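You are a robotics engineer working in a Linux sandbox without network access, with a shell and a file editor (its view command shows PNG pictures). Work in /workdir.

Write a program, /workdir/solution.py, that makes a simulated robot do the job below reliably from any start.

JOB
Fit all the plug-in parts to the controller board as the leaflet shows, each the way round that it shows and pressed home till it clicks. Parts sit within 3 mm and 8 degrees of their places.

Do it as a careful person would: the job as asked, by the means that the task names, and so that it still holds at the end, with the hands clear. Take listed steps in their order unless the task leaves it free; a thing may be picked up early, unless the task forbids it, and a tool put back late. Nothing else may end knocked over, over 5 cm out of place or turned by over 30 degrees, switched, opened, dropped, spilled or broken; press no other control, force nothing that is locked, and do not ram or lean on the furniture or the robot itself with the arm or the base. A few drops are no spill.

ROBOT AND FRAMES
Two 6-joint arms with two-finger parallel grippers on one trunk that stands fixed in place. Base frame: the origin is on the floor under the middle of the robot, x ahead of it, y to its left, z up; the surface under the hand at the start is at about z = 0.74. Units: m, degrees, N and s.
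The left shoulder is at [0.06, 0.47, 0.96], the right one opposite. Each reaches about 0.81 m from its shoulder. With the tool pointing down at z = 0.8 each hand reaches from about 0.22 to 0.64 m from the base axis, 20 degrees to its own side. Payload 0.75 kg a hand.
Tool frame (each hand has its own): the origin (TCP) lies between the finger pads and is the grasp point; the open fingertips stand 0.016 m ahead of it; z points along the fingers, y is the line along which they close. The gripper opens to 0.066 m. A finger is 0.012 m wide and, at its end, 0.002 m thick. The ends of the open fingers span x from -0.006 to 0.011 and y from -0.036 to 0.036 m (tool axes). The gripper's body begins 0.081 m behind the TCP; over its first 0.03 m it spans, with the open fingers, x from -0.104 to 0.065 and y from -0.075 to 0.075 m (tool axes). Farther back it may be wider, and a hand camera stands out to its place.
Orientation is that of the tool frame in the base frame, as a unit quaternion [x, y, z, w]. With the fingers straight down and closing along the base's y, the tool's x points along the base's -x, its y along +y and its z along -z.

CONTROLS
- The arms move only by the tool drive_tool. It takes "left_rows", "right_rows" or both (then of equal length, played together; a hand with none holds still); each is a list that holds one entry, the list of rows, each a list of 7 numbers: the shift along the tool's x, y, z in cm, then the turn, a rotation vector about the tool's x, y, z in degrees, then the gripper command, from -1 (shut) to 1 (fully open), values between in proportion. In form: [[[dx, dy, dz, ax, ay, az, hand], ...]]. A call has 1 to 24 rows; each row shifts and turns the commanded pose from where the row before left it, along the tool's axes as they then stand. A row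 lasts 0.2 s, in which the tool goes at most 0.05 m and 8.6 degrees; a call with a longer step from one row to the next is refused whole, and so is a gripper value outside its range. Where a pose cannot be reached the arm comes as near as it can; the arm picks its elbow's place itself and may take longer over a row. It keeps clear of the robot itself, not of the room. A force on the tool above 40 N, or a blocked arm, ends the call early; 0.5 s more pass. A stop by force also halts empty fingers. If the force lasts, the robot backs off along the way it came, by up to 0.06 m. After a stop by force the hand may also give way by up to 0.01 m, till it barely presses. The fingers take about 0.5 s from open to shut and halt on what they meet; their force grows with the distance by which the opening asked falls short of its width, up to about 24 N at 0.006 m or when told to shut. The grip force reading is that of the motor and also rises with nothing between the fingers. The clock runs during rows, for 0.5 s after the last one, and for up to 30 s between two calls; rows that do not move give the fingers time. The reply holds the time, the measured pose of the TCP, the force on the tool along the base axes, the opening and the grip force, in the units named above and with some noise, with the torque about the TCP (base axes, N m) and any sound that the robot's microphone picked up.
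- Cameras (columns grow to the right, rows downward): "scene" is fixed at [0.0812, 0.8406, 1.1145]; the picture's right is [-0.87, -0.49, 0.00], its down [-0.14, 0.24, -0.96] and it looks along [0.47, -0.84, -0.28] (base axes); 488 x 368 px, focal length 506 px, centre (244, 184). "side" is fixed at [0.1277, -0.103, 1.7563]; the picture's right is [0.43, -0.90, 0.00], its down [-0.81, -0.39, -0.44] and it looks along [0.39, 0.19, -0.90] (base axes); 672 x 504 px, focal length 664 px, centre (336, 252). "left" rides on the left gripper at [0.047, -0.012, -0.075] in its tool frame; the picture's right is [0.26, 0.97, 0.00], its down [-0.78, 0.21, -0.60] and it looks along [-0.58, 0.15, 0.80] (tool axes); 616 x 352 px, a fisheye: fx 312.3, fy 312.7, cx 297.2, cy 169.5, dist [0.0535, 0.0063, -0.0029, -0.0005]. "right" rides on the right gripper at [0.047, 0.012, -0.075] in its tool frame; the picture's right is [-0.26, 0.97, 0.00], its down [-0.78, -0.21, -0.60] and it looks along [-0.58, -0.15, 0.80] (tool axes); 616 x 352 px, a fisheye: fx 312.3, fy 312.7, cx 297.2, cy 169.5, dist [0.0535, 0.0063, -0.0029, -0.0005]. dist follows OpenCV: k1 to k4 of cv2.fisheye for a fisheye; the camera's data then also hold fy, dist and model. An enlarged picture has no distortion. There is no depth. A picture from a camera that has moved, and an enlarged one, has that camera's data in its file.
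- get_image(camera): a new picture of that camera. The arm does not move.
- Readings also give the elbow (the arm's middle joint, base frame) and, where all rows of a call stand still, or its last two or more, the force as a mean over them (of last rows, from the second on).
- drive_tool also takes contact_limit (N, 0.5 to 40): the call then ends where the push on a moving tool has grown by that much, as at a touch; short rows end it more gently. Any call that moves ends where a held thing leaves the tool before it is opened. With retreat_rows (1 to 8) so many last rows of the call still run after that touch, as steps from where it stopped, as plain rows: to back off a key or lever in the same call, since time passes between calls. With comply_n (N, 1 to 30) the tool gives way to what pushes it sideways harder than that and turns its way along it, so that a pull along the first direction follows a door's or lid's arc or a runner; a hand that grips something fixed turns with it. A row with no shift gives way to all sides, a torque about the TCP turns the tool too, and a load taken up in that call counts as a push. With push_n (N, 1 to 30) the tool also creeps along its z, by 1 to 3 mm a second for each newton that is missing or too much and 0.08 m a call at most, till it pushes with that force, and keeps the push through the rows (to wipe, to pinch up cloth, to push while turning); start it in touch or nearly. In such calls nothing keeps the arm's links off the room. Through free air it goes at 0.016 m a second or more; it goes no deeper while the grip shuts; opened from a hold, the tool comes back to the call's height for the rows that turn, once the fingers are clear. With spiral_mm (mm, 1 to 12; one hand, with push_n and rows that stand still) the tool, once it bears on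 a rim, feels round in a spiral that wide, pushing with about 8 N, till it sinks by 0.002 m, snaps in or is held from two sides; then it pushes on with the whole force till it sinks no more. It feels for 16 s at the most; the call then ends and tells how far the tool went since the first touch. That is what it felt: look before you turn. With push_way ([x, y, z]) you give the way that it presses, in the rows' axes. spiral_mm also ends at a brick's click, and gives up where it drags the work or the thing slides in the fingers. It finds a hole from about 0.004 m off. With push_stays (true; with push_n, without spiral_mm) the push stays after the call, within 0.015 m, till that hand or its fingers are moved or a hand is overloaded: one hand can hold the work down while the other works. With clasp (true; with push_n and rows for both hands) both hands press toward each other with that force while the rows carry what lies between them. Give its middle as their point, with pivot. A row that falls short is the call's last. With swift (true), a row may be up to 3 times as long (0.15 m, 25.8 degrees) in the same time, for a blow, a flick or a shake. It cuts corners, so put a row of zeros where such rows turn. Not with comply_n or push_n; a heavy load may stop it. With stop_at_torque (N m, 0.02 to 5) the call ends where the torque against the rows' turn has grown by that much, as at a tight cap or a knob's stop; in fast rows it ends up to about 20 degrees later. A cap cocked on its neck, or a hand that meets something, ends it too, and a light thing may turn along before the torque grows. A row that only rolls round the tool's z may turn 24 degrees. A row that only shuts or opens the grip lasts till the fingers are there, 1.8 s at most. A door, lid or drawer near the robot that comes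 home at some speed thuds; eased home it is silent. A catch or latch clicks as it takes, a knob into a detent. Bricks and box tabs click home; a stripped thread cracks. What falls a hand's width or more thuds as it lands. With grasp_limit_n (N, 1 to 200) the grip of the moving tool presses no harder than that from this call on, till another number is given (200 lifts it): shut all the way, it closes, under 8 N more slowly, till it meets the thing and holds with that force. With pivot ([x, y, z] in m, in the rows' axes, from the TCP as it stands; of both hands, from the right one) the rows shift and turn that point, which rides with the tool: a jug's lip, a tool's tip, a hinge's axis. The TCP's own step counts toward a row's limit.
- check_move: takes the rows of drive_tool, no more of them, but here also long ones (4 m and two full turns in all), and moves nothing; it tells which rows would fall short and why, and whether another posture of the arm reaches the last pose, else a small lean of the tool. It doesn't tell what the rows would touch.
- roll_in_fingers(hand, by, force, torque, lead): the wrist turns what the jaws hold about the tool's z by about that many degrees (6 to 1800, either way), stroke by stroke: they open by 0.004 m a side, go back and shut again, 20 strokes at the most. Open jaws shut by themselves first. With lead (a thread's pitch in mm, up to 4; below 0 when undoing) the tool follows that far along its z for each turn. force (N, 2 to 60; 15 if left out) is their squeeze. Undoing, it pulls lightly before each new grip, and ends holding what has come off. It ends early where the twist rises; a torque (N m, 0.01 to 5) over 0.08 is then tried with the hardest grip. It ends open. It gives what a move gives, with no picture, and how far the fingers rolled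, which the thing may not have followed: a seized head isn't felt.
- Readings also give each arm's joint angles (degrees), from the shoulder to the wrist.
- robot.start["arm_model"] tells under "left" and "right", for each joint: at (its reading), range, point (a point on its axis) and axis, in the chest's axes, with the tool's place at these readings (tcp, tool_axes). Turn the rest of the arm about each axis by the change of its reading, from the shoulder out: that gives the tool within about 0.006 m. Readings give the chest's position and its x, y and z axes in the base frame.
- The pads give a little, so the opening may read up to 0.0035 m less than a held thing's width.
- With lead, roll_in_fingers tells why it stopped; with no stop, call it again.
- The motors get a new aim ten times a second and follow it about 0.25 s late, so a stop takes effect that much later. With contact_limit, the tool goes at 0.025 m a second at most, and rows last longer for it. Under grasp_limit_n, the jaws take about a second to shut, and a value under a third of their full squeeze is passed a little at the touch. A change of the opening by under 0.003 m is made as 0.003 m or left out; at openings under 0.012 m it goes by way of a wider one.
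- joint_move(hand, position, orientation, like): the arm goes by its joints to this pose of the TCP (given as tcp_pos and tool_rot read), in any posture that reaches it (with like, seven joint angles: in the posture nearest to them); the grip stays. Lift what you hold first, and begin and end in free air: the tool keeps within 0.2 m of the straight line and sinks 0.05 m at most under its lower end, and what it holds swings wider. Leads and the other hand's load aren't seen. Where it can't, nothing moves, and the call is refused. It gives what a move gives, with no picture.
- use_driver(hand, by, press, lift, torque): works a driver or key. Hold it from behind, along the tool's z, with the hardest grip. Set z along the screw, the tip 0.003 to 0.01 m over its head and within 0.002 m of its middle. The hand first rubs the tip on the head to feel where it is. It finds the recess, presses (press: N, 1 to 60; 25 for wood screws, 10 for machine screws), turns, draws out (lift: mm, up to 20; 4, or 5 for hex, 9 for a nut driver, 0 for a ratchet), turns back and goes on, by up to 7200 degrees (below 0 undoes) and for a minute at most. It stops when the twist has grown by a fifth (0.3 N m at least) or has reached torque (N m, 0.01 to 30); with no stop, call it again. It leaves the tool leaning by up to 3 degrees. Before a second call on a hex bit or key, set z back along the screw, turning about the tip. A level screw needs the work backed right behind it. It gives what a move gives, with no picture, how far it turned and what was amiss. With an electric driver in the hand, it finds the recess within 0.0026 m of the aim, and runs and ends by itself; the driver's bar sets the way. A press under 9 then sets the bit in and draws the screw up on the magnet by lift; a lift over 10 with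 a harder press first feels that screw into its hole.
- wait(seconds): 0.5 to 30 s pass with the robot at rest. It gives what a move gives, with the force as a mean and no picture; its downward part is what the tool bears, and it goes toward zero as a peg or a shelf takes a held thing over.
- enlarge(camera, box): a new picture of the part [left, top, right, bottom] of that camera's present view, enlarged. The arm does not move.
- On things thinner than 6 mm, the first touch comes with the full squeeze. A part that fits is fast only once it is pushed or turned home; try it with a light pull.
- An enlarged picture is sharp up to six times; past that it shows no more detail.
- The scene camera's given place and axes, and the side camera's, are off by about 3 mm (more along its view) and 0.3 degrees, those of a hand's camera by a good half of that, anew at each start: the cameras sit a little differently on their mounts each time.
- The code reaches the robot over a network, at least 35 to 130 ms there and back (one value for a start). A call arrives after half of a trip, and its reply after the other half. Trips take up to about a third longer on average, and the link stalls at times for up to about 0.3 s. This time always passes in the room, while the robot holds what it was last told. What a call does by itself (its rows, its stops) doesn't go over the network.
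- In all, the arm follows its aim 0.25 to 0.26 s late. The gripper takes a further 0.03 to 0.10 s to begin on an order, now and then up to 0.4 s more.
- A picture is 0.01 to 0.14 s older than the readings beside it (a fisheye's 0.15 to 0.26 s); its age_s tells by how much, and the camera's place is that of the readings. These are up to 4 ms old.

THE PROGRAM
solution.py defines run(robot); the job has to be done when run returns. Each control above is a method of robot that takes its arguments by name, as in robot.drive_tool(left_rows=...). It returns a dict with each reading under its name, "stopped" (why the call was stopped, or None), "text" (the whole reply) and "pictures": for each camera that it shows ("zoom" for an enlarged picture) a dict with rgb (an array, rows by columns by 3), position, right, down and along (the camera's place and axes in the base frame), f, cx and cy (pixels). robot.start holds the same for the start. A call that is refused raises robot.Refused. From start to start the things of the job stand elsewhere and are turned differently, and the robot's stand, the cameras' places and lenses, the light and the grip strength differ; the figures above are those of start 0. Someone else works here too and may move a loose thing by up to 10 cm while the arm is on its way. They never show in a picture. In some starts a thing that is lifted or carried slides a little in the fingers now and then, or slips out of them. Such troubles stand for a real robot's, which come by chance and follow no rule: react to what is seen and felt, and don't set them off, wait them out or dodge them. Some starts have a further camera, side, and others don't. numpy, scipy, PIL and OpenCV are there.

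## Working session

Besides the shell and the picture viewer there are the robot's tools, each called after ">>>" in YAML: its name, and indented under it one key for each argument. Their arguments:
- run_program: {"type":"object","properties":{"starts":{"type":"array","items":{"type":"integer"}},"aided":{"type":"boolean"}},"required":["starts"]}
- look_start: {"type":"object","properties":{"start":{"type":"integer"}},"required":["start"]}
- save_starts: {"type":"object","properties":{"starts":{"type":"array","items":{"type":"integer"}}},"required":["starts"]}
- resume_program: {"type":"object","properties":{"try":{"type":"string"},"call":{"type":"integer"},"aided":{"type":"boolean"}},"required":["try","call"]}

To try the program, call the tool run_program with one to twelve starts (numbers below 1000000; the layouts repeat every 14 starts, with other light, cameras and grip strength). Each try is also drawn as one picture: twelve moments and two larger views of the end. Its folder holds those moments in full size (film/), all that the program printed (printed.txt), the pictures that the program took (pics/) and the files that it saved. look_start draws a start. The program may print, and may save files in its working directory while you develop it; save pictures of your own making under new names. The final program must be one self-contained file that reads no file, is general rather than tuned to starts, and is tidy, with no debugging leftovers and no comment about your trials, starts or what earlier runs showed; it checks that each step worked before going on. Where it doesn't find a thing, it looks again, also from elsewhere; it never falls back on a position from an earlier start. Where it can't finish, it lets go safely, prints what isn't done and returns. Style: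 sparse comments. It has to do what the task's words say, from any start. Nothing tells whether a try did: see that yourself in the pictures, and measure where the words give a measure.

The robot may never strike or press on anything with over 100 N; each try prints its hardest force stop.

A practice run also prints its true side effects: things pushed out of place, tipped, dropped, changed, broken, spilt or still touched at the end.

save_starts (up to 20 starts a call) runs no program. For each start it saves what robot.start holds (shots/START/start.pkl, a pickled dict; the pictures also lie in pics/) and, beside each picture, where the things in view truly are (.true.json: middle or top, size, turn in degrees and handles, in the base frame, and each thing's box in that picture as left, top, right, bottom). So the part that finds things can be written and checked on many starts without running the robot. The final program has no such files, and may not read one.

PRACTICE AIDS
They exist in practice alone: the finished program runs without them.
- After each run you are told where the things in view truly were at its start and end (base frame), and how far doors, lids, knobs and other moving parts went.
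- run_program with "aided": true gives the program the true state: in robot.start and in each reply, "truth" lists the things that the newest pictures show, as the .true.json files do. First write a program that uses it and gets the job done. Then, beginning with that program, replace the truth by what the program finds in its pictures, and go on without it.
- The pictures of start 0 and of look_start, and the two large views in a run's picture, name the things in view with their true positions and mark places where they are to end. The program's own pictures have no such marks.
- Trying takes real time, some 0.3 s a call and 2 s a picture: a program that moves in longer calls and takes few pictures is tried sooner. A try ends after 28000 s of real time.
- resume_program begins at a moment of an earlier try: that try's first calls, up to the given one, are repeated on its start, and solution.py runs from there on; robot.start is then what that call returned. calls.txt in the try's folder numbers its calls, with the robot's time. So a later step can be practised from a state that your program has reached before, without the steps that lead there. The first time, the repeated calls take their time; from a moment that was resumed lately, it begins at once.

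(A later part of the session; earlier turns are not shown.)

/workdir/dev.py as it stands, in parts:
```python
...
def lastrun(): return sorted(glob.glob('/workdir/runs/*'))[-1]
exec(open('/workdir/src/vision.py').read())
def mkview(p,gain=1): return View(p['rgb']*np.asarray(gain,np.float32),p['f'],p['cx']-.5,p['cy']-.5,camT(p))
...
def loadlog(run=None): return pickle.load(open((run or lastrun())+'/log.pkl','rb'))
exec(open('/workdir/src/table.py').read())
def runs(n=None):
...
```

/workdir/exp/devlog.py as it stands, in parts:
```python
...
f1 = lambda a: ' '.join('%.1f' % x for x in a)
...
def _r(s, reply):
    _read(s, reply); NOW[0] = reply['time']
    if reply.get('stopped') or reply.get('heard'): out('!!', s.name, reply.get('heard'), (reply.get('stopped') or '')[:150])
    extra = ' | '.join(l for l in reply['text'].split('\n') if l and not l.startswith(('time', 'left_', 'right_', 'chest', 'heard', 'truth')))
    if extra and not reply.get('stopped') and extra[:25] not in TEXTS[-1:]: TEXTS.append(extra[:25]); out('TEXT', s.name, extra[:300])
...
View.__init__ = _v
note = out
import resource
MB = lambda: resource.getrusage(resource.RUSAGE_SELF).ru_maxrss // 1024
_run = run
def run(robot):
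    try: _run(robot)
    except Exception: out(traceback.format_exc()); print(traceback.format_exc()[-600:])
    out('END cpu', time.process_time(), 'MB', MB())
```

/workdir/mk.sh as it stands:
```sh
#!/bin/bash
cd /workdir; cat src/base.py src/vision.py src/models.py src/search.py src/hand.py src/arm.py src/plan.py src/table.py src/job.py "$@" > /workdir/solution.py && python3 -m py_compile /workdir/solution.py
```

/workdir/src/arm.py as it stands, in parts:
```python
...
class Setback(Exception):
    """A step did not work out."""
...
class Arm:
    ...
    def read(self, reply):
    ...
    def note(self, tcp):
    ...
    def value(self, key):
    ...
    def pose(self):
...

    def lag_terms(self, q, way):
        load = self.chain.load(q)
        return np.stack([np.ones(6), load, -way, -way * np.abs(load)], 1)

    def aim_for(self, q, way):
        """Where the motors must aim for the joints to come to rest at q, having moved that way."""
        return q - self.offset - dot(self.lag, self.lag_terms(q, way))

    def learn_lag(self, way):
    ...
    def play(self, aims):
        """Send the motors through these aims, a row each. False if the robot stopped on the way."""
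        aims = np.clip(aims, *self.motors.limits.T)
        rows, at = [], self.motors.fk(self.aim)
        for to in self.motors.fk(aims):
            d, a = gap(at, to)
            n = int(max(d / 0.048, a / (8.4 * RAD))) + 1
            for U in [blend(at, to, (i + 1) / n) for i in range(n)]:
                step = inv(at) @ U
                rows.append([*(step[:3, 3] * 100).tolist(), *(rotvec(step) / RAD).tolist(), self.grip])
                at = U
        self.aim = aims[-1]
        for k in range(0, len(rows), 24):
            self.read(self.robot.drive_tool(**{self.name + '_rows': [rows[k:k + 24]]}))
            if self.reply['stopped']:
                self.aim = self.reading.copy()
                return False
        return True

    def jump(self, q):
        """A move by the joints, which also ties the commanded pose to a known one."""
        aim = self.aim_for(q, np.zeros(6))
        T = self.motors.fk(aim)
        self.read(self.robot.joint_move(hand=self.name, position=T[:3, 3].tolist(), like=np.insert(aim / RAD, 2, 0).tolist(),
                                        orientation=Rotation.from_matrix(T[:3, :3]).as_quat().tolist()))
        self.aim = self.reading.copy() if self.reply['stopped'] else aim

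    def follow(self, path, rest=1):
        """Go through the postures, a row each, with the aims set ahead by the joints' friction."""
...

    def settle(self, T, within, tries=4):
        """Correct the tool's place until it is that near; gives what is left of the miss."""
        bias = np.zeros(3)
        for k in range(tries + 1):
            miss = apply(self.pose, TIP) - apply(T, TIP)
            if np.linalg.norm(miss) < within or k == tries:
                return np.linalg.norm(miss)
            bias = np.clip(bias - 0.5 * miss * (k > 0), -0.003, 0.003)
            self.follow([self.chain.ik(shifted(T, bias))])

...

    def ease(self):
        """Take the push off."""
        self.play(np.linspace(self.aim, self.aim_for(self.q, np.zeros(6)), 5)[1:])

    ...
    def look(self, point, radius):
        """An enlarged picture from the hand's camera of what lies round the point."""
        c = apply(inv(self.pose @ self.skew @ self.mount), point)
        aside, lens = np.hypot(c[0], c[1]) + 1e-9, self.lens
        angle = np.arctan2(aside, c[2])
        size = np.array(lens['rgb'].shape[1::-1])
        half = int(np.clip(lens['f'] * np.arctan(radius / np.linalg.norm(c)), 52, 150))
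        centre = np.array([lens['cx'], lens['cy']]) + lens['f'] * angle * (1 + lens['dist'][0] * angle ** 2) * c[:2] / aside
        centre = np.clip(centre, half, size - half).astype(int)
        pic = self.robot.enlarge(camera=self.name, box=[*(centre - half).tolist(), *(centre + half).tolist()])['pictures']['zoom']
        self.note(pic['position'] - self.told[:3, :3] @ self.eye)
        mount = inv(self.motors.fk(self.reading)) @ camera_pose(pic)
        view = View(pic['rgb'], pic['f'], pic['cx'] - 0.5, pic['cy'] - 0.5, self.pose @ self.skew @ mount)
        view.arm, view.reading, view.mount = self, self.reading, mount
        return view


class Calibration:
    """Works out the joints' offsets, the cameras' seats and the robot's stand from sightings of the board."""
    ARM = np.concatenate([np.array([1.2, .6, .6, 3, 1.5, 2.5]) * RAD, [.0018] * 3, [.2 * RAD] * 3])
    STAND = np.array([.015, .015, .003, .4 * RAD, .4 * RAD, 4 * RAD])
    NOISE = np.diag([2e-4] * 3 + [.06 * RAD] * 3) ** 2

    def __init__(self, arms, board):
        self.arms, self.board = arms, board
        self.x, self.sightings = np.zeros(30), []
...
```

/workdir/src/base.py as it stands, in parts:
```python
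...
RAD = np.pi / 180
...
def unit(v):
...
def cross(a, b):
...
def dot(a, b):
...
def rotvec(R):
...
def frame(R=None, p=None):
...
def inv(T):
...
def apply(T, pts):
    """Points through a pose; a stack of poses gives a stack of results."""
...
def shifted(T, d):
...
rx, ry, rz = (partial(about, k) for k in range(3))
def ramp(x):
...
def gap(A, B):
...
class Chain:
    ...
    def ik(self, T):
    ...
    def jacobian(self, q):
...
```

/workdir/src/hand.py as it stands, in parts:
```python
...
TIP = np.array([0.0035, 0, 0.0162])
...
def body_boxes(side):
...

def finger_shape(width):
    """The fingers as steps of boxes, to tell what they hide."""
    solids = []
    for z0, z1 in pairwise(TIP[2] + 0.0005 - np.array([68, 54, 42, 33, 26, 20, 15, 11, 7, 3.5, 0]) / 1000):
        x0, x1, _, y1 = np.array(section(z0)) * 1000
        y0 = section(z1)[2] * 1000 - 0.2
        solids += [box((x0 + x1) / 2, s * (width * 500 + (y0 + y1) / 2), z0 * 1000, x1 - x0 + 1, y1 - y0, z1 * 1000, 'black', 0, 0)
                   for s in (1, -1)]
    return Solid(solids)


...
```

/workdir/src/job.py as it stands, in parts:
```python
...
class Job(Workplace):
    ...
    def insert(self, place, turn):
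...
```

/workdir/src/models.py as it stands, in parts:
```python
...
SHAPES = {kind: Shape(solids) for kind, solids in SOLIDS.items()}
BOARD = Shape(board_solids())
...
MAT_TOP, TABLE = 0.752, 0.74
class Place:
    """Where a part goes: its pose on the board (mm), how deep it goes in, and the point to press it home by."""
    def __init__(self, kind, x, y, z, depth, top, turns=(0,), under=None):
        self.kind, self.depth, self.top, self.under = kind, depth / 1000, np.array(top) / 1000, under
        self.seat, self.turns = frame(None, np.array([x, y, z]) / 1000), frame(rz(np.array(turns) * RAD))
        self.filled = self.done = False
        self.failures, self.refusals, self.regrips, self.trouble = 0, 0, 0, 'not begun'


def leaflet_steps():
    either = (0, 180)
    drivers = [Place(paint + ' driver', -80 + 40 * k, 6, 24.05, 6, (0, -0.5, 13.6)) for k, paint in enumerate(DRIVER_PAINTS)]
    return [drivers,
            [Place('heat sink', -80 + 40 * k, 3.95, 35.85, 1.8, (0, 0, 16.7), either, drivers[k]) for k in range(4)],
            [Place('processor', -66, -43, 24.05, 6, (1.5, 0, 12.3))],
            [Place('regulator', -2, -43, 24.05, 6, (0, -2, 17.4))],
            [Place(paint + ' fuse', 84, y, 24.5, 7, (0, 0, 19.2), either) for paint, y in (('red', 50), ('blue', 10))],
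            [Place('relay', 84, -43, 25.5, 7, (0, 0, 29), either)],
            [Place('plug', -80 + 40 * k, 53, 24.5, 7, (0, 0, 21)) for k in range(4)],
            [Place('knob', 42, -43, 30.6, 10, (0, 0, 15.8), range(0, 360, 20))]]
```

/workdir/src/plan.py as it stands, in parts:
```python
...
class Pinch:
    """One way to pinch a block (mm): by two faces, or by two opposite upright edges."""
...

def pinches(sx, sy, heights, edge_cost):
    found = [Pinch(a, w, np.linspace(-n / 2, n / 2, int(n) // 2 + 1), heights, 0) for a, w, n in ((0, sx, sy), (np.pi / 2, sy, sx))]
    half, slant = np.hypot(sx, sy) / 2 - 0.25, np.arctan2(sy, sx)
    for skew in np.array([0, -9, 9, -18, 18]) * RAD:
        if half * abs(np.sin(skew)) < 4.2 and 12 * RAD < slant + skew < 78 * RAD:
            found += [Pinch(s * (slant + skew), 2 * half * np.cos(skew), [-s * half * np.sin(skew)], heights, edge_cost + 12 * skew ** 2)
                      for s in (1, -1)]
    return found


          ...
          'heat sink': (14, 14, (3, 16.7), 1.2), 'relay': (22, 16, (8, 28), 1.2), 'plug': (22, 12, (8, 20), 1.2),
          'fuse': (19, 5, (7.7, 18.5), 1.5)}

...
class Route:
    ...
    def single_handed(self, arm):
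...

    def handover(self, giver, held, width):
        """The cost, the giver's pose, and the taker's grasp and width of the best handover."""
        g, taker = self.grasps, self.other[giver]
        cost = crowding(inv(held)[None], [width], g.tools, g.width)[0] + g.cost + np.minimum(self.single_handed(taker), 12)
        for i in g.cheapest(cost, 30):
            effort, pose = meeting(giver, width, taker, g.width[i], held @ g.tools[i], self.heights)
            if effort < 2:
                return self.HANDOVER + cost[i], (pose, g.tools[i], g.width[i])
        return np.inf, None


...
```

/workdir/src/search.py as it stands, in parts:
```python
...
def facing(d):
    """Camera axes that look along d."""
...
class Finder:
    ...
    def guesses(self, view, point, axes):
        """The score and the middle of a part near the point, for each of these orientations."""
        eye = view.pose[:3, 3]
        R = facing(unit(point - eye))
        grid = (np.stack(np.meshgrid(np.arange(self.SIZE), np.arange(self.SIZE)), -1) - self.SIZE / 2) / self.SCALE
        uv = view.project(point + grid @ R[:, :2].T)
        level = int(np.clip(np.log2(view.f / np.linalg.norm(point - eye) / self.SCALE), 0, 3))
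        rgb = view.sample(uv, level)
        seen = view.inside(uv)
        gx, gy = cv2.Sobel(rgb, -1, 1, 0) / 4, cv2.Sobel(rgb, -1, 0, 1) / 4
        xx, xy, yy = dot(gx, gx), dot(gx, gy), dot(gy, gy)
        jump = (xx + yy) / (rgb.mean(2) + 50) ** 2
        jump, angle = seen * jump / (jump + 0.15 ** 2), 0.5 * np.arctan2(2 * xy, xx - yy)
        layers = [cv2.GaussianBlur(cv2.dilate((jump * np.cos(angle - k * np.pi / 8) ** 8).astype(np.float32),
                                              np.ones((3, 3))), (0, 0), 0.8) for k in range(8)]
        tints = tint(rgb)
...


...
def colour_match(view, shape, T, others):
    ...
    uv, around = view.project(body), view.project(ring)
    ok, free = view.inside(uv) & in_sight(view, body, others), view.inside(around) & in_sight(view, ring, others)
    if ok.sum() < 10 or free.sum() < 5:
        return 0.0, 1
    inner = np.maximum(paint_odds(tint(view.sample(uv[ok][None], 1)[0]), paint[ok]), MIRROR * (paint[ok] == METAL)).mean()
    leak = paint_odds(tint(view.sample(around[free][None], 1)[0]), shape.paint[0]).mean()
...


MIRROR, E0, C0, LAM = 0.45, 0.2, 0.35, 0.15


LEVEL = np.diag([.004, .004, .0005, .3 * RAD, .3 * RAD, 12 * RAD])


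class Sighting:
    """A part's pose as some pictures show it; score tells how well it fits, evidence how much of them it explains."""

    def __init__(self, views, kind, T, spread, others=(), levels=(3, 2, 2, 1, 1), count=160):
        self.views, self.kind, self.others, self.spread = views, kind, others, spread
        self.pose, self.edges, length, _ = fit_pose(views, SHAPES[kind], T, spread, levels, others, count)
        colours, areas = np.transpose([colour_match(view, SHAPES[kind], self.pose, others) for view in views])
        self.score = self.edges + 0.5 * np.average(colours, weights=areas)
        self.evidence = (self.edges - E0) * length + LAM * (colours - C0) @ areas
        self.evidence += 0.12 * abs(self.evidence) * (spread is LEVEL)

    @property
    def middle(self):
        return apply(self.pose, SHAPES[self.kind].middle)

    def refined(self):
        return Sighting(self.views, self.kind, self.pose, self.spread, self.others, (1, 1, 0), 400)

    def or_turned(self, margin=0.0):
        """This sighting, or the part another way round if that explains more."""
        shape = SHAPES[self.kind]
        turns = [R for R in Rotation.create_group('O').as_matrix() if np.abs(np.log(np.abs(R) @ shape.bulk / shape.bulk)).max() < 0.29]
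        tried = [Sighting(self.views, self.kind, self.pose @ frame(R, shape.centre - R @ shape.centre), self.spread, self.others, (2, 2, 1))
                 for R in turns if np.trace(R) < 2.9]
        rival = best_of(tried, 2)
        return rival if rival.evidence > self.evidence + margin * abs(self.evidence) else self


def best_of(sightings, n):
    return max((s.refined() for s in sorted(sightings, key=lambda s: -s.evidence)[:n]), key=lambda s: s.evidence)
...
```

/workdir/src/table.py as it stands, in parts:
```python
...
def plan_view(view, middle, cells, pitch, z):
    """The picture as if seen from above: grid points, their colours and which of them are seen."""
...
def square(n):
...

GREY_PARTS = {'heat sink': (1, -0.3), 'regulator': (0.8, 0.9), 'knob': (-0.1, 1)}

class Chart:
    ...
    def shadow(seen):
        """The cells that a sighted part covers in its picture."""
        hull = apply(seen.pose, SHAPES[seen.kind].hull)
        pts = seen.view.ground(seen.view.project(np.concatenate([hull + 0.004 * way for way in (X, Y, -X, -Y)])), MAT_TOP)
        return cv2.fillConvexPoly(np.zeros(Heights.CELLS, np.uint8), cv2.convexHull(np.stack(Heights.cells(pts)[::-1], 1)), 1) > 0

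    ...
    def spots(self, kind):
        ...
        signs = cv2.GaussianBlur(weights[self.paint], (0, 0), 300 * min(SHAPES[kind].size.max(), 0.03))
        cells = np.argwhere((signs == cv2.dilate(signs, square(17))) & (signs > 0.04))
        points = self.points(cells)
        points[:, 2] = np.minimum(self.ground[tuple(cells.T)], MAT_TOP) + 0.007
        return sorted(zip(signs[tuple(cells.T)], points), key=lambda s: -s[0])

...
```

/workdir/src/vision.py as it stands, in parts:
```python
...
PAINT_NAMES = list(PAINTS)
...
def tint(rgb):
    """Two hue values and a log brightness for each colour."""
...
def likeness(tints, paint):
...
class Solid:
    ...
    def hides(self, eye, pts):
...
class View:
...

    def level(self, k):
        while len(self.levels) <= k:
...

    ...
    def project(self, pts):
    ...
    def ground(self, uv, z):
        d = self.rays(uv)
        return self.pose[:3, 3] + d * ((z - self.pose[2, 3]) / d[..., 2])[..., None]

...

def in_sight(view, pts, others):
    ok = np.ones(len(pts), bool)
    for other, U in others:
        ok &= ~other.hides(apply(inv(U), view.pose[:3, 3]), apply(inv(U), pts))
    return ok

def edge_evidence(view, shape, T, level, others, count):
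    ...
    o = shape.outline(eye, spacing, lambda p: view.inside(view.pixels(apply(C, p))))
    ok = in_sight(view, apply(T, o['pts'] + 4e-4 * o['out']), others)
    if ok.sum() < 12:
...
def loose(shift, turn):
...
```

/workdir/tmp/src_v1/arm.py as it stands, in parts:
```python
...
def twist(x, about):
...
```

```bash
cd /workdir && grep -E "=====|insert|feel|push|after|!!" runs/026_start0/out.txt | cut -c1-250 | head -120; wc -l runs/026_start0/calls.txt; tail -1 runs/026_start0/out.txt
```

```text
 133.7 ===== red driver cpu 5.74
 167.3 insert left tilt 14.77 q 39.0 56.9 48.6 -11.1 63.7 -137.2
 183.1 feel (1.1 1.2 8.5) (0.9 0.2 5.5) (0.8 0.2 5.6) (0.8 0.2 5.6) (0.8 0.1 5.6) (0.6 0.3 5.8) (0.6 0.3 5.8) (0.7 0.1 5.8) (0.6 0.2 5.8) (0.5 0.2 5.8) (0.5 0.1 5.8) (0.1 0.2 5.9) 0.0 -0.3 6.0 0.6 -0.4 0.3
 184.3 push 8 -0.2 0.2 3.8 -4.0 3.2 12.7 sh 56.23
 185.6 push 14 0.2 -0.2 1.9 -4.5 2.5 19.2 sh 57.20
 186.8 !! left snap 
 186.8 push 20 0.0 -0.3 -1.1 -0.2 -0.6 22.9 sh 58.15
 188.4 after 0.1 -0.3 -0.4 0.2 -0.0 0.2
 194.4 ===== purple driver cpu 9.07
 227.2 insert left tilt 32.58 q 29.2 60.2 48.4 33.1 58.4 104.8
 243.0 feel (0.1 -0.5 9.2) (0.9 -0.4 6.8) (0.9 -0.4 6.9) (1.1 -0.4 6.6) (1.0 -0.5 6.5) (1.0 -0.5 6.5) (1.0 -0.5 5.6) (0.9 -0.4 5.7) (0.6 -0.3 5.8) (0.7 -0.3 5.6) (0.6 -0.2 5.6) (0.6 -0.2 5.6) 0.2 0.5 5.6 1.2 -1.4 1.0
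 244.3 push 8 0.8 -0.1 4.9 -4.8 4.3 11.3 sh 61.74
 245.5 !! left snap 
 245.5 push 14 0.6 -0.1 1.7 -2.8 0.4 15.3 sh 62.59
 247.1 after 0.4 0.5 2.2 -0.0 -0.5 0.3
 252.5 ===== blue driver cpu 11.60
 278.5 insert left tilt 35.63 q 49.5 61.3 46.5 -34.2 52.9 -114.0
 288.1 feel (0.4 0.1 9.0) (1.4 -0.0 8.5) (1.5 0.1 8.2) (1.4 0.1 8.2) (1.5 0.1 8.1) (0.8 -0.1 6.2) (0.5 0.0 5.4) -0.0 0.5 5.4 0.8 -0.1 0.0
 289.4 push 8 0.2 -0.0 4.8 -7.0 6.7 12.1 sh 61.10
 290.6 push 14 0.3 -0.1 4.8 -5.2 5.2 17.2 sh 61.99
 291.8 push 20 0.5 -0.2 4.5 -3.6 0.5 24.4 sh 62.84
 293.1 push 24 0.6 -0.3 3.7 -6.1 5.1 27.0 sh 63.44
 294.4 push 28 0.7 -0.3 3.3 -4.5 3.7 29.4 sh 64.09
 295.6 push 32 0.8 -0.4 3.0 -2.5 3.6 31.3 sh 64.70
 297.0 after 0.3 2.5 4.2 12.0 -0.7 0.0
 301.2 feel (7.0 -5.6 49.6) (-3.4 4.8 3.2) -4.8 -3.3 3.2 -0.1 -0.2 0.1
 302.5 push 8 1.7 -1.0 19.1 0.3 0.3 1.2 sh 70.00
 303.9 push 14 -1.5 0.8 30.5 -9.3 8.7 3.0 sh 70.00
 305.1 push 20 -1.7 0.8 45.6 -8.7 10.1 3.2 sh 70.00
 306.4 push 24 -2.6 1.1 61.6 -7.0 7.2 2.9 sh 70.00
 307.7 push 28 -6.7 3.4 59.8 -1.9 2.3 2.9 sh 70.00
 308.9 push 32 -9.5 6.0 43.3 -3.1 4.6 1.3 sh 70.00
 310.4 after -4.6 -7.3 64.2 0.4 0.3 0.1
 318.4 feel (11.2 -9.4 75.3) (-7.6 7.5 1.8) -7.7 -7.4 1.8 -0.1 -0.0 0.5
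 320.0 push 8 7.2 -9.1 72.9 -4.1 4.4 3.8 sh 70.00
 321.2 push 14 -7.4 5.3 64.0 -1.5 0.6 2.1 sh 69.28
 322.5 push 20 -6.8 4.1 68.4 -4.6 4.7 4.8 sh 70.00
 323.7 push 24 -10.0 5.8 61.1 -7.0 7.6 2.7 sh 70.00
 325.0 push 28 -8.7 4.6 64.1 -7.0 6.8 4.0 sh 70.00
 326.2 push 32 -10.4 4.9 60.7 -6.8 8.1 3.6 sh 70.00
 327.6 after -4.3 -9.5 64.8 -1.0 0.1 0.3
 372.0 insert left tilt 39.34 q 49.8 61.0 48.2 -39.5 50.2 70.6
 379.2 feel (-0.3 -0.1 7.3) (1.9 -0.2 5.9) (1.9 -0.5 5.9) (0.3 -0.0 6.7) (-0.1 -0.2 5.0) 0.2 -0.1 5.0 0.7 -0.2 -0.4
 380.4 push 8 0.1 -0.1 3.8 -4.6 5.1 11.3 sh 60.54
 381.7 push 14 0.5 -0.3 2.3 -5.2 5.2 15.4 sh 61.50
 382.9 !! left snap 
 382.9 push 20 0.1 -0.4 -0.2 -3.1 2.5 21.4 sh 62.51
 384.3 after 0.2 0.1 0.3 0.5 0.2 -0.3
 393.0 ===== yellow driver cpu 21.08
 459.1 insert right tilt 51.71 q 54.1 63.7 49.2 -58.7 48.5 87.6
 475.1 feel (-0.7 0.1 8.0) (0.4 -0.0 6.0) (0.8 0.2 5.6) (1.0 0.1 5.5) (0.9 -0.0 5.5) (0.9 0.0 5.6) (0.7 -0.1 5.7) (0.4 -0.1 5.9) (0.2 0.0 6.0) (0.1 0.0 6.0) (0.1 0.0 6.0) (0.1 0.0 6.0) -0.0 0.1 5.9 0.6 0.2 0.3
 476.4 push 8 0.0 0.2 5.2 -4.0 -3.5 9.9 sh 63.86
 477.6 push 14 0.4 -0.3 3.7 -3.3 -3.4 15.7 sh 64.77
 478.8 push 20 0.4 0.3 3.1 -0.7 0.0 20.5 sh 65.78
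 480.1 push 24 0.5 0.2 2.5 -4.7 -4.3 24.1 sh 66.41
 481.3 push 28 0.5 0.2 2.5 -3.9 -5.5 27.6 sh 67.06
 482.5 push 32 0.5 0.2 2.3 -2.5 -1.9 32.6 sh 67.62
 484.0 after -0.0 0.2 2.1 0.9 -0.2 0.2
 507.4 push 6 0.2 -1.4 3.9 -1.9 -2.3 7.3 sh 56.91
 508.6 push 12 0.6 -0.3 2.7 -4.2 -3.8 17.2 sh 58.23
 509.9 !! right snap 
 509.9 push 18 0.3 -0.6 1.1 -6.0 -5.2 22.4 sh 59.20
 515.8 ===== heat sink cpu 29.67
 925.0 ===== heat sink cpu 83.81
 959.0 insert left tilt 23.71 q 44.1 57.1 49.1 -19.6 57.6 -127.1
 974.8 feel (0.1 -0.2 3.1) (1.3 -0.6 3.0) (1.6 -0.9 2.5) (1.3 -1.3 2.3) (1.1 -1.3 2.2) (0.4 -0.4 2.1) (0.3 -0.3 2.2) (0.1 -0.3 2.3) (-0.0 -0.2 2.2) (-0.4 -0.1 2.4) (-0.4 -0.1 2.4) (-0.4 -0.0 2.4) 0.0 -0.4 2.5 1.1 -0.6 -0.7
 976.0 push 8 0.3 -0.0 2.1 -3.2 3.0 12.0 sh 57.60
 977.2 !! left snap 
 977.2 push 14 0.2 -0.7 0.6 -0.3 -1.4 16.5 sh 58.44
 978.7 after 0.7 0.2 1.1 0.7 -0.0 -0.2
 985.0 ===== heat sink cpu 88.99
1066.2 insert left tilt 34.75 q 49.9 62.1 42.6 -33.4 57.6 -115.2
1082.2 feel (0.1 -0.4 3.1) (1.2 -0.1 1.9) (1.3 -0.3 1.7) (0.1 -0.2 2.0) (0.3 -0.3 1.8) (0.3 -0.3 1.7) (0.3 -0.3 1.7) (0.6 -0.4 1.7) (-0.1 -0.1 1.7) (0.0 -0.5 1.6) (-0.2 -0.4 1.8) (-0.4 0.5 1.9) 0.1 0.1 2.0 -0.4 0.5 0.1
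1083.4 push 8 -0.0 -0.4 1.4 -3.0 4.0 12.0 sh 61.76
1084.7 !! left snap 
1084.7 push 14 0.2 -0.4 -0.1 -4.5 3.4 16.9 sh 62.61
1086.1 after -0.1 -0.1 0.5 -0.5 -0.4 -0.0
1091.8 ===== heat sink cpu 110.55
1347.3 ===== processor cpu 215.28
1416.9 insert left tilt 7.86 q 42.1 55.4 50.8 -7.7 70.0 -135.8
1421.1 feel (1.4 2.0 8.4) (2.2 1.1 3.4) -1.0 2.2 3.4 0.2 -0.2 0.2
1422.4 push 8 2.4 1.6 0.7 1.5 -1.4 10.9 sh 53.46
1423.6 push 14 3.0 1.6 -0.8 4.3 -3.0 16.6 sh 54.34
1424.9 push 20 3.0 1.6 -0.8 2.1 -1.0 19.8 sh 55.10
1426.1 push 24 3.1 1.5 -1.3 4.9 -4.2 26.3 sh 55.60
1427.3 push 28 3.1 1.5 -1.2 3.1 -2.5 28.3 sh 56.11
1428.6 push 32 3.2 1.4 -1.3 4.7 -3.2 32.5 sh 56.61
1430.0 after -1.6 2.7 1.1 -0.8 -4.1 1.0
1445.0 push 6 -2.7 2.3 0.6 1.5 -0.7 4.8 sh 49.69
1446.2 push 12 -2.6 2.2 0.3 -6.5 4.2 18.1 sh 51.10
1447.5 push 18 -2.4 2.1 0.2 -5.5 3.3 22.6 sh 51.86
1448.7 push 23 -2.4 2.1 0.1 -5.7 4.0 26.8 sh 52.50
1450.0 push 28 -2.2 2.1 0.1 -6.4 4.7 31.0 sh 53.13
1451.2 push 32 -2.0 2.0 -0.0 -3.3 3.4 38.0 sh 53.64
1452.4 !! left None stopped in row 3 (left hand): the force on the tool passed its limit at 42 N (the readings are from after the stop); the commanded pose is now the mea
1452.4 push 36 -1.8 1.8 1.3 -2.6 1.6 -0.2 sh 49.77
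1458.2 ===== regulator cpu 223.80
1517.1 insert right tilt 44.39 q 38.3 61.7 49.2 46.5 47.1 -77.1
1532.7 feel (-0.2 0.6 7.6) (0.6 0.5 6.8) (1.0 0.7 6.6) (1.1 0.9 6.6) (1.0 0.9 6.6) (1.0 0.8 6.5) (0.7 0.6 6.5) (-0.4 0.5 6.0) (-0.9 0.3 5.6) (-0.9 0.3 5.6) (-0.9 0.3 5.6) (-0.9 0.3 5.6) -0.4 -0.8 5.6 0.6 1.0 -0.1
1533.9 push 8 -0.4 0.6 4.4 -8.5 -8.8 13.8 sh 62.47
1535.2 !! right snap 
1535.2 push 14 -0.5 0.6 0.2 -6.9 -6.5 18.8 sh 63.42
1536.6 after -0.7 -0.7 0.4 -0.2 0.2 0.2
1547.8 ===== red fuse cpu 233.35
1652.0 insert right tilt 51.46 q 47.9 61.1 54.5 -59.5 41.8 -93.5
1668.1 feel (-0.7 0.3 10.4) (0.6 0.7 9.1) (1.8 0.7 9.0) (1.9 0.7 8.9) (1.8 0.5 8.8) (1.7 -0.2 7.8) (-1.6 -0.7 7.8) (-0.6 -0.8 7.7) (-0.1 -0.7 7.6) (-0.2 -0.7 7.6) (0.7 -0.3 7.5) (0.9 -0.2 7.5) 0.2 1.1 7.3 1.2 0.3 0.0
1669.4 push 8 1.5 -0.1 7.0 -5.9 -5.2 10.9 sh 61.12
1670.6 push 14 2.6 -0.3 5.8 -3.4 -3.2 14.1 sh 61.97
1671.9 push 20 3.4 -0.3 4.9 0.3 0.4 19.0 sh 62.97
1673.1 push 24 3.7 -0.3 4.4 -1.7 -3.1 21.2 sh 63.65
1674.5 push 28 3.9 -0.4 3.4 -2.9 -3.6 23.9 sh 64.27
1675.7 push 32 3.0 -0.3 -0.5 0.1 -1.5 27.8 sh 64.96
1677.2 after -0.7 -0.7 3.6 -7.6 1.4 -0.5
1691.1 push 6 0.4 -0.6 4.9 -0.3 0.4 7.1 sh 56.83
1692.4 push 12 1.7 -0.3 4.4 -2.8 -1.9 14.9 sh 58.02
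1693.6 push 18 2.1 0.3 4.3 -0.9 -1.7 19.9 sh 58.94
1694.9 push 23 2.5 0.2 4.2 -5.3 -4.6 22.5 sh 59.67
1696.1 push 28 2.6 0.2 4.1 -4.7 -4.2 27.3 sh 60.40
1697.3 push 32 3.1 -0.1 3.9 -2.0 -1.2 31.7 sh 61.00
1698.6 push 36 3.3 -0.1 3.8 -0.8 -0.7 34.7 sh 61.59
1597 runs/026_start0/calls.txt
2956.4 END cpu 381.39 MB 509
```

```bash
cd /workdir && cp -r src tmp/src_v2 && python3 - <<'E'
import re
def sub(f,a,b,n=1):
    s=open(f).read(); assert s.count(a)>=1,(f,a); open(f,'w').write(s.replace(a,b) if n==0 else s.replace(a,b,n))
# vision
sub('src/vision.py','''def in_sight(view, pts, others):
    ok = np.ones(len(pts), bool)
    for other, U in others:
        ok &= ~other.hides(apply(inv(U), view.pose[:3, 3]), apply(inv(U), pts))''','''def in_sight(eye, pts, others):
    ok = np.ones(len(pts), bool)
    for other, U in others:
        ok &= ~other.hides(apply(inv(U), eye), apply(inv(U), pts))''')
sub('src/vision.py',"in_sight(view, apply(T,","in_sight(view.eye, apply(T,")
sub('src/vision.py','''    def level(self, k):''','''    @property
    def eye(self):
        return self.pose[:3, 3]

    def level(self, k):''')
sub('src/vision.py',"return self.pose[:3, 3] + d * ((z - self.pose[2, 3])","return self.eye + d * ((z - self.eye[2])")
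sub('src/search.py',"in_sight(view, ","in_sight(view.eye, ",0)
sub('src/search.py',"view.pose[:3, 3]","view.eye",0)
sub('src/table.py',"view.pose[:3, 3]","view.eye",0)
sub('src/search.py','''MIRROR, E0, C0, LAM = 0.45, 0.2, 0.35, 0.15


LEVEL = np.diag([.004, .004, .0005, .3 * RAD, .3 * RAD, 12 * RAD])
''','''LEVEL = np.diag([.004, .004, .0005, .3 * RAD, .3 * RAD, 12 * RAD])


def across(ray, shift, turn):
    """A spread for one picture, which tells little about depth."""
    spread = loose(shift, turn)
    spread[:3, :3] = facing(unit(ray)) * [shift, shift, 1e-4]
    return spread
''')
sub('src/search.py',"MIRROR * (paint","0.45 * (paint")
sub('src/search.py',"(self.edges - E0) * length + LAM * (colours - C0) @ areas","(self.edges - 0.2) * length + 0.15 * (colours - 0.35) @ areas")
# hand
sub('src/hand.py','''def finger_shape(width):
    """The fingers as steps of boxes, to tell what they hide."""
    solids = []
''','''def hand_shape(width, side):
    """The hand as boxes, to tell what it hides."""
    solids = [(lo * 1000, hi * 1000, 'black', False) for lo, hi in zip(*body_boxes(side))]
''')
sub('src/hand.py',"z1 * 1000, 'black', 0, 0)\n                   for s in (1, -1)]","z1 * 1000, 'black') for s in (1, -1)]")
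# table
sub('src/table.py','''        """The cells that a sighted part covers in its picture."""
        hull = apply(seen.pose, SHAPES[seen.kind].hull)
        pts = seen.view.ground(seen.view.project(''','''        """The cells that a sighted part covers in its last picture."""
        hull, view = apply(seen.pose, SHAPES[seen.kind].hull), seen.views[-1]
        pts = view.ground(view.project(''')
sub('src/table.py','''GREY_PARTS =''','''def peaks(signs, least):
    cells = np.argwhere((signs == cv2.dilate(signs, square(17))) & (signs > least))
    return cells[np.argsort(-signs[tuple(cells.T)])]


def strays(view, kind, things):
    """Points over the board, the first of the things, whose colour suits that kind of part better than what should be there."""
    board = things[0][1]
    pts, rgb, seen = plan_view(view, apply(board, BOARD.middle), 100, 0.0014, MAT_TOP + 0.03)
    depth, paint = np.full(seen.shape, np.inf), np.full(seen.shape, PAINT_NAMES.index('mat'))
    for shape, T in things:
        hits = shape.hits(apply(inv(T), view.eye), (pts - view.eye).reshape(-1, 3) @ T[:3, :3]).reshape(*seen.shape, -1)
        paint, depth = np.where(hits.min(2) < depth, shape.paint[hits.argmin(2)], paint), np.minimum(hits.min(2), depth)
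    tints = tint(rgb)
    known = np.max([cv2.dilate(np.uint8(paint == p), square(3)) * likeness(tints, p) for p in np.unique(paint)], 0)
    like = np.max([likeness(tints, p) for p in set(SHAPES[kind].paint)], 0)
    near = cv2.dilate(np.uint8(np.isfinite(depth)), square(31))
    signs = cv2.GaussianBlur(np.float32(near * seen * ramp(4 * (like - known))), (0, 0), 3)
    return [(signs[i, j], pts[i, j]) for i, j in peaks(signs, 0.2)]


GREY_PARTS =''')
sub('src/table.py','''        cells = np.argwhere((signs == cv2.dilate(signs, square(17))) & (signs > 0.04))
''','''        cells = peaks(signs, 0.04)
''')
sub('src/table.py',"return sorted(zip(signs[tuple(cells.T)], points), key=lambda s: -s[0])","return list(zip(signs[tuple(cells.T)], points))")
# models
sub('src/models.py','''        self.filled = self.done = False
        self.failures, self.refusals, self.regrips, self.trouble = 0, 0, 0, 'not begun'


def leaflet_steps():''','''        self.filled = self.clicked = self.done = False
        self.failures, self.regrips, self.pokes, self.trouble = 0, 0, 0, 'not begun'

    def nearest(self, pose, like):
        """Of the poses that look the same as this one, the nearest to the other."""
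        if self.kind == 'knob':
            R = pose[:3, :3].T @ like[:3, :3]
            return pose @ frame(rz(np.arctan2(R[1, 0] - R[0, 1], R[0, 0] + R[1, 1])))
        return min(pose @ self.turns, key=lambda T: gap(T, like)[1])


def leaflet_places():
    """The places in the leaflet's order."""''')
s=open('src/models.py').read()
i=s.index('    return [drivers,')
s=s[:i]+'''    return [*drivers,
            *(Place('heat sink', -80 + 40 * k, 3.95, 35.85, 1.8, (0, 0, 16.7), either, drivers[k]) for k in range(4)),
            Place('processor', -66, -43, 24.05, 6, (1.5, 0, 12.3)),
            Place('regulator', -2, -43, 24.05, 6, (0, -2, 17.4)),
            *(Place(paint + ' fuse', 84, y, 24.5, 7, (0, 0, 19.2), either) for paint, y in (('red', 50), ('blue', 10))),
            Place('relay', 84, -43, 25.5, 7, (0, 0, 29), either),
            *(Place('plug', -80 + 40 * k, 53, 24.5, 7, (0, 0, 21)) for k in range(4)),
            Place('knob', 42, -43, 30.6, 10, (0, 0, 15.8), range(0, 360, 20))]
'''
open('src/models.py','w').write(s)
# plan
sub('src/plan.py','''def pinches(sx, sy, heights, edge_cost):
    found = [Pinch(a, w, np.linspace(-n / 2, n / 2, int(n) // 2 + 1), heights, 0) for a, w, n in ((0, sx, sy), (np.pi / 2, sy, sx))]
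''','''def pinches(sx, sy, heights, edge_cost):
    found = [Pinch(a, w, np.linspace(-n / 2, n / 2, int(n) // 2 + 1), heights, 1.0 * (n < 6)) for a, w, n in ((0, sx, sy), (np.pi / 2, sy, sx))]
''')
sub('src/plan.py',"(7.7, 18.5), 1.5)","(7.7, 18.5), 2.0)")
sub('src/plan.py','''    def handover(self, giver, held, width):''','''    def handover(self, giver, held, width, whims):''')
sub('src/plan.py',"[0] + g.cost + np.minimum(self.single_handed(taker), 12)","[0] + g.cost + np.minimum(self.single_handed(taker), 12) + whims")
# arm
sub('src/arm.py','''    def lag_terms(self, q, way):
        load = self.chain.load(q)
        return np.stack([np.ones(6), load, -way, -way * np.abs(load)], 1)

    def aim_for(self, q, way):
        """Where the motors must aim for the joints to come to rest at q, having moved that way."""
        return q - self.offset - dot(self.lag, self.lag_terms(q, way))
''','''    @property
    def widest(self):
        return max(self.width, 0.033 * (self.grip + 1))

    def lag_terms(self, q, way, torque=0.0):
        load = self.chain.load(q)
        return np.stack([np.ones(6), load, -way, -way * np.abs(load - torque)], 1)

    def aim_for(self, q, way, torque=0.0):
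        """Where the motors must aim for the joints to come to rest at q, having moved that way against that torque."""
        return q - self.offset - dot(self.lag, self.lag_terms(q, way, torque)) + torque / self.STIFFNESS

    def call(self, control, **arguments):
        try:
            return getattr(self.robot, control)(**arguments)
        except self.robot.Refused as refusal:
            raise Setback('%s was refused: %s' % (control, refusal)) from refusal
''')
sub('src/arm.py',"self.robot.drive_tool(**","self.call('drive_tool', **")
sub('src/arm.py','''self.read(self.robot.joint_move(hand=self.name, position=T[:3, 3].tolist(), like=np.insert(aim / RAD, 2, 0).tolist(),
                                        orientation''','''self.read(self.call('joint_move', hand=self.name, position=T[:3, 3].tolist(), like=np.insert(aim / RAD, 2, 0).tolist(),
                            orientation''')
sub('src/arm.py',"self.robot.enlarge(camera","self.call('enlarge', camera")
s=open('src/arm.py').read()
i,j=s.index('    def settle('),s.index('    def ease(')
s=s[:i]+'''    def settle(self, T, within, turned=5.0, tries=4):
        """Correct the tool's pose until it is that near (m, degrees); gives what is left of the miss."""
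        bias, tip = np.zeros(6), apply(T, TIP)
        most = np.repeat([0.003, 0.7 * RAD * (turned < 2)], 3)
        for k in range(tries + 1):
            miss = np.concatenate([apply(self.pose, TIP) - tip, rotvec(self.pose @ inv(T))])
            if np.linalg.norm(miss[:3]) < within and np.linalg.norm(miss[3:]) < turned * RAD or k == tries:
                return np.linalg.norm(miss[:3])
            bias = np.clip(bias - 0.5 * miss * (k > 0), -most, most)
            self.follow([self.chain.ik(twist(bias, tip) @ T)])

    def bear_down(self, T, force, point, heading):
        """Aim so that the tool, held up at T on its way along the heading, pushes straight down on the point."""
        q = self.chain.ik(T)
        J = self.chain.jacobian(q)
        torque = J.T @ np.concatenate([-force * Z, np.cross(point - T[:3, 3], -force * Z)])
        way = np.linalg.lstsq(J, np.r_[heading, 0, 0, 0], rcond=None)[0]
        aim = self.aim_for(q, np.clip(4 * way / np.abs(way).max(), -1, 1), torque)
        return self.play([(self.aim + aim) / 2, aim, aim])

'''+s[j:]
s=s.replace('''class Calibration:''','''class Press:
    """Bears down on a point that rides with the tool, and steers it onto the upright through a goal."""

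    def __init__(self, arm, point, goal):
        self.arm, self.point, self.goal = arm, apply(inv(arm.pose), point), goal
        self.home, self.bias, self.last = shifted(arm.pose, goal - point), np.zeros(3), np.ones(3)
        self.stopped = False
        arm.sounds.clear()

    @property
    def miss(self):
        return apply(self.arm.pose, self.point) - self.goal

    @property
    def clicked(self):
        return 'snap' in self.arm.sounds

    def off(self, aside):
        return (self.miss - aside) * (X + Y)

    def step(self, force, aside=0.0, gain=0.6):
        miss, off = self.miss, self.off(aside)
        stuck = np.linalg.norm(miss - self.last) < 0.00015
        self.bias = np.clip(self.bias - gain * off * (1 + stuck * 0.0008 / (np.linalg.norm(off) + 0.0002)), -0.004, 0.004)
        self.last = miss
        T = shifted(self.home, aside + self.bias + max(miss[2] - 0.002, 0) * Z)
        self.stopped = not self.arm.bear_down(T, force, self.goal, -off - 0.002 * Z)
        note('  step', force, 'to', f1(self.radial(aside + 0 * miss)[:2]), 'bias', f1(self.radial(self.bias)[:2]), 'miss', f1(self.radial(self.miss)), 'F', f1(self.radial(self.arm.value('ft_force')) / 1e3), 'rot', f1(rotvec(self.arm.pose @ inv(self.home)) / RAD), 'sh %.1f' % (self.arm.aim[1] / RAD))


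class Calibration:''')
open('src/arm.py','w').write(s)
sub('exp/devlog.py',"if l and not l.startswith(('time',","if l and 'joints allow' not in l and not l.startswith(('time',")
sub('exp/devlog.py',"note = out\n","""note = out
def _radial(s, v):
    o = unit((s.goal - s.arm.chain.shoulder) * (X + Y)); return np.array([o, np.cross(Z, o), Z]) @ np.array(v) * 1e3
Press.radial = _radial
_trace = trace
def trace(tag, views, *a, **k):
    for v in views if isinstance(views, list) else [views]: _trace(tag, v, *a, **k)
""")
E
grep -E "held|hover" runs/026_start0/out.txt | grep "#" | cut -c1-110 | awk '{print $3,$5,$6}' | sort | awk '{a[$1]=a[$1]" "$3} END{for(k in a) print k, a[k]}'; cat tmp/loc.py; df -h /workdir | tail -1
```

```text
hover  0.23 0.38 0.42 0.43 0.44 0.46 0.31 0.39 0.51 0.80 0.80 0.70 0.82 0.78 0.79 0.82 0.83 0.84 0.94 0.94 0.96 0.94 0.86 0.87 0.97 0.99 0.88 0.88 0.90 0.98 0.99 0.92 1.04 1.05 0.96 0.97 1.06 0.97 1.06 1.08 1.05 1.06 0.91 1.00 1.02 1.03 0.92 1.14 1.14 0.91 1.15 1.11 1.20 1.18 1.20 1.21 1.21 1.00
held  0.49 0.58 0.57 0.59 0.62 0.57 0.74 0.64 0.68 0.60 0.67 0.72 0.73 0.77 0.61 0.69 0.72 0.74 0.66 0.80 0.64 0.76 0.76 0.83 0.83 0.68 0.69 0.76 0.83 0.78 0.80 0.78 0.78 0.78 0.76 0.84 0.89 0.89 0.87 0.87 0.81 0.81 0.83 0.89 0.84 0.94 0.94 0.92 0.78 0.90 0.89 0.99 1.03 0.98 0.85 1.03 0.95 0.98 0.93 0.95 0.97
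exec(open('/workdir/dev.py').read())
import sys,time
from multiprocessing import Pool
def cases():
    C=[]
    for r in runs(27):
        L=rd(r); ch=[l for l in L if l['kind']=='chart'][0]; P=[l for l in L if l['kind']=='pic' and l['tag']=='set']
        for n in sorted({l['n'] for l in P}):
            V=[l for l in P if l['n']==n]
            if len(V)==3: C.append(dict(run=r[-3:],n=n,kind=V[0]['notes'][0],V=V,W=ch['W'],truth=V[0]['truth'],point=V[0]['point'],board=ch['board'],mat=ch['mat'],half=ch['half']))
    return sorted(C,key=lambda c:c['kind'])
C=cases()
def others(c): return [(BOARD,c['board']),(Solid([box(0,0,-12,*(c['half']*2000),-1,'mat')]),c['mat'])]
def floor(c): return .752 if (np.abs(apply(inv(c['mat']),c['point'])[:2])<c['half']).all() else .74
def one(i):
    c=C[i]; V=[lview(l) for l in c['V']]; t=time.time()
    p=c['point']+np.random.default_rng(i).normal(0,.002,3)
    s=locate([V[k] for k in USE],c['kind'],p,floor(c),others(c)); t=time.time()-t
    k=([2]+[k for k in range(3) if k not in USE])[-1]
    third=Sighting([V[k]],c['kind'],s.pose,loose(.001,1),others(c),(1,0))
    return dict(pose=s.pose,edges=s.edges,score=s.score,ev=s.evidence,t=t,third=third.score)
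def judge(c,T):
    t=c['truth']
    if t is None: return None
    U=inv(c['W'])@T; d=(apply(U,SHAPES[c['kind']].middle)-t['centre'])*1e3
    tilt=np.arccos(np.clip(U[2,2],-1,1))/RAD; yaw=np.arctan2(U[1,0],U[0,0])/RAD
    per=180 if c['kind'] in('heat sink','relay') else 360
    return d,tilt-t['tilt'],(yaw-t['yaw']+180*(c['kind']=='plug')+per/2)%per-per/2
if __name__=='__main__':
    USE=eval(sys.argv[1]); I=[i for i,c in enumerate(C) if len(sys.argv)<3 or any(k in c['kind'] for k in sys.argv[2].split(','))]
    if len(sys.argv)>3: exec(sys.argv[3])
    with Pool(2) as p: R=dict(zip(I,p.map(one,I,8)))
    pickle.dump(R,open('tmp/loc.pk','wb'))
    for i,r in R.items():
        c=C[i]; j=judge(c,r['pose'])
        if (j and (np.linalg.norm(j[0])>5 or abs(j[1])>6 or abs(j[2])>6)) or r['score']<.7 or r['third']<.6:
            print(i,c['run'],c['kind'],'sc %.2f ev %.0f third %.2f'%(r['score'],r['ev'],r['third']), j and (np.round(j[0],1),'tilt %.0f(%d) yaw %.0f'%(j[1],c['truth']['tilt'],j[2])))
    for k in sorted({C[i]['kind'] for i in I}):
        rr=[r for i,r in R.items() if C[i]['kind']==k]; J=[judge(C[i],r['pose']) for i,r in R.items() if C[i]['kind']==k]
        print(k,len(rr),'score',np.percentile([r['score'] for r in rr],[10,50]).round(2),'ev',np.percentile([r['ev'] for r in rr],[10,50]).round(),'t %.1f'%np.mean([r['t'] for r in rr]), J[0] and np.median([j[0] for j in J],0).round(1))
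/dev/vda        252G  2.9G   79G   4% /
```

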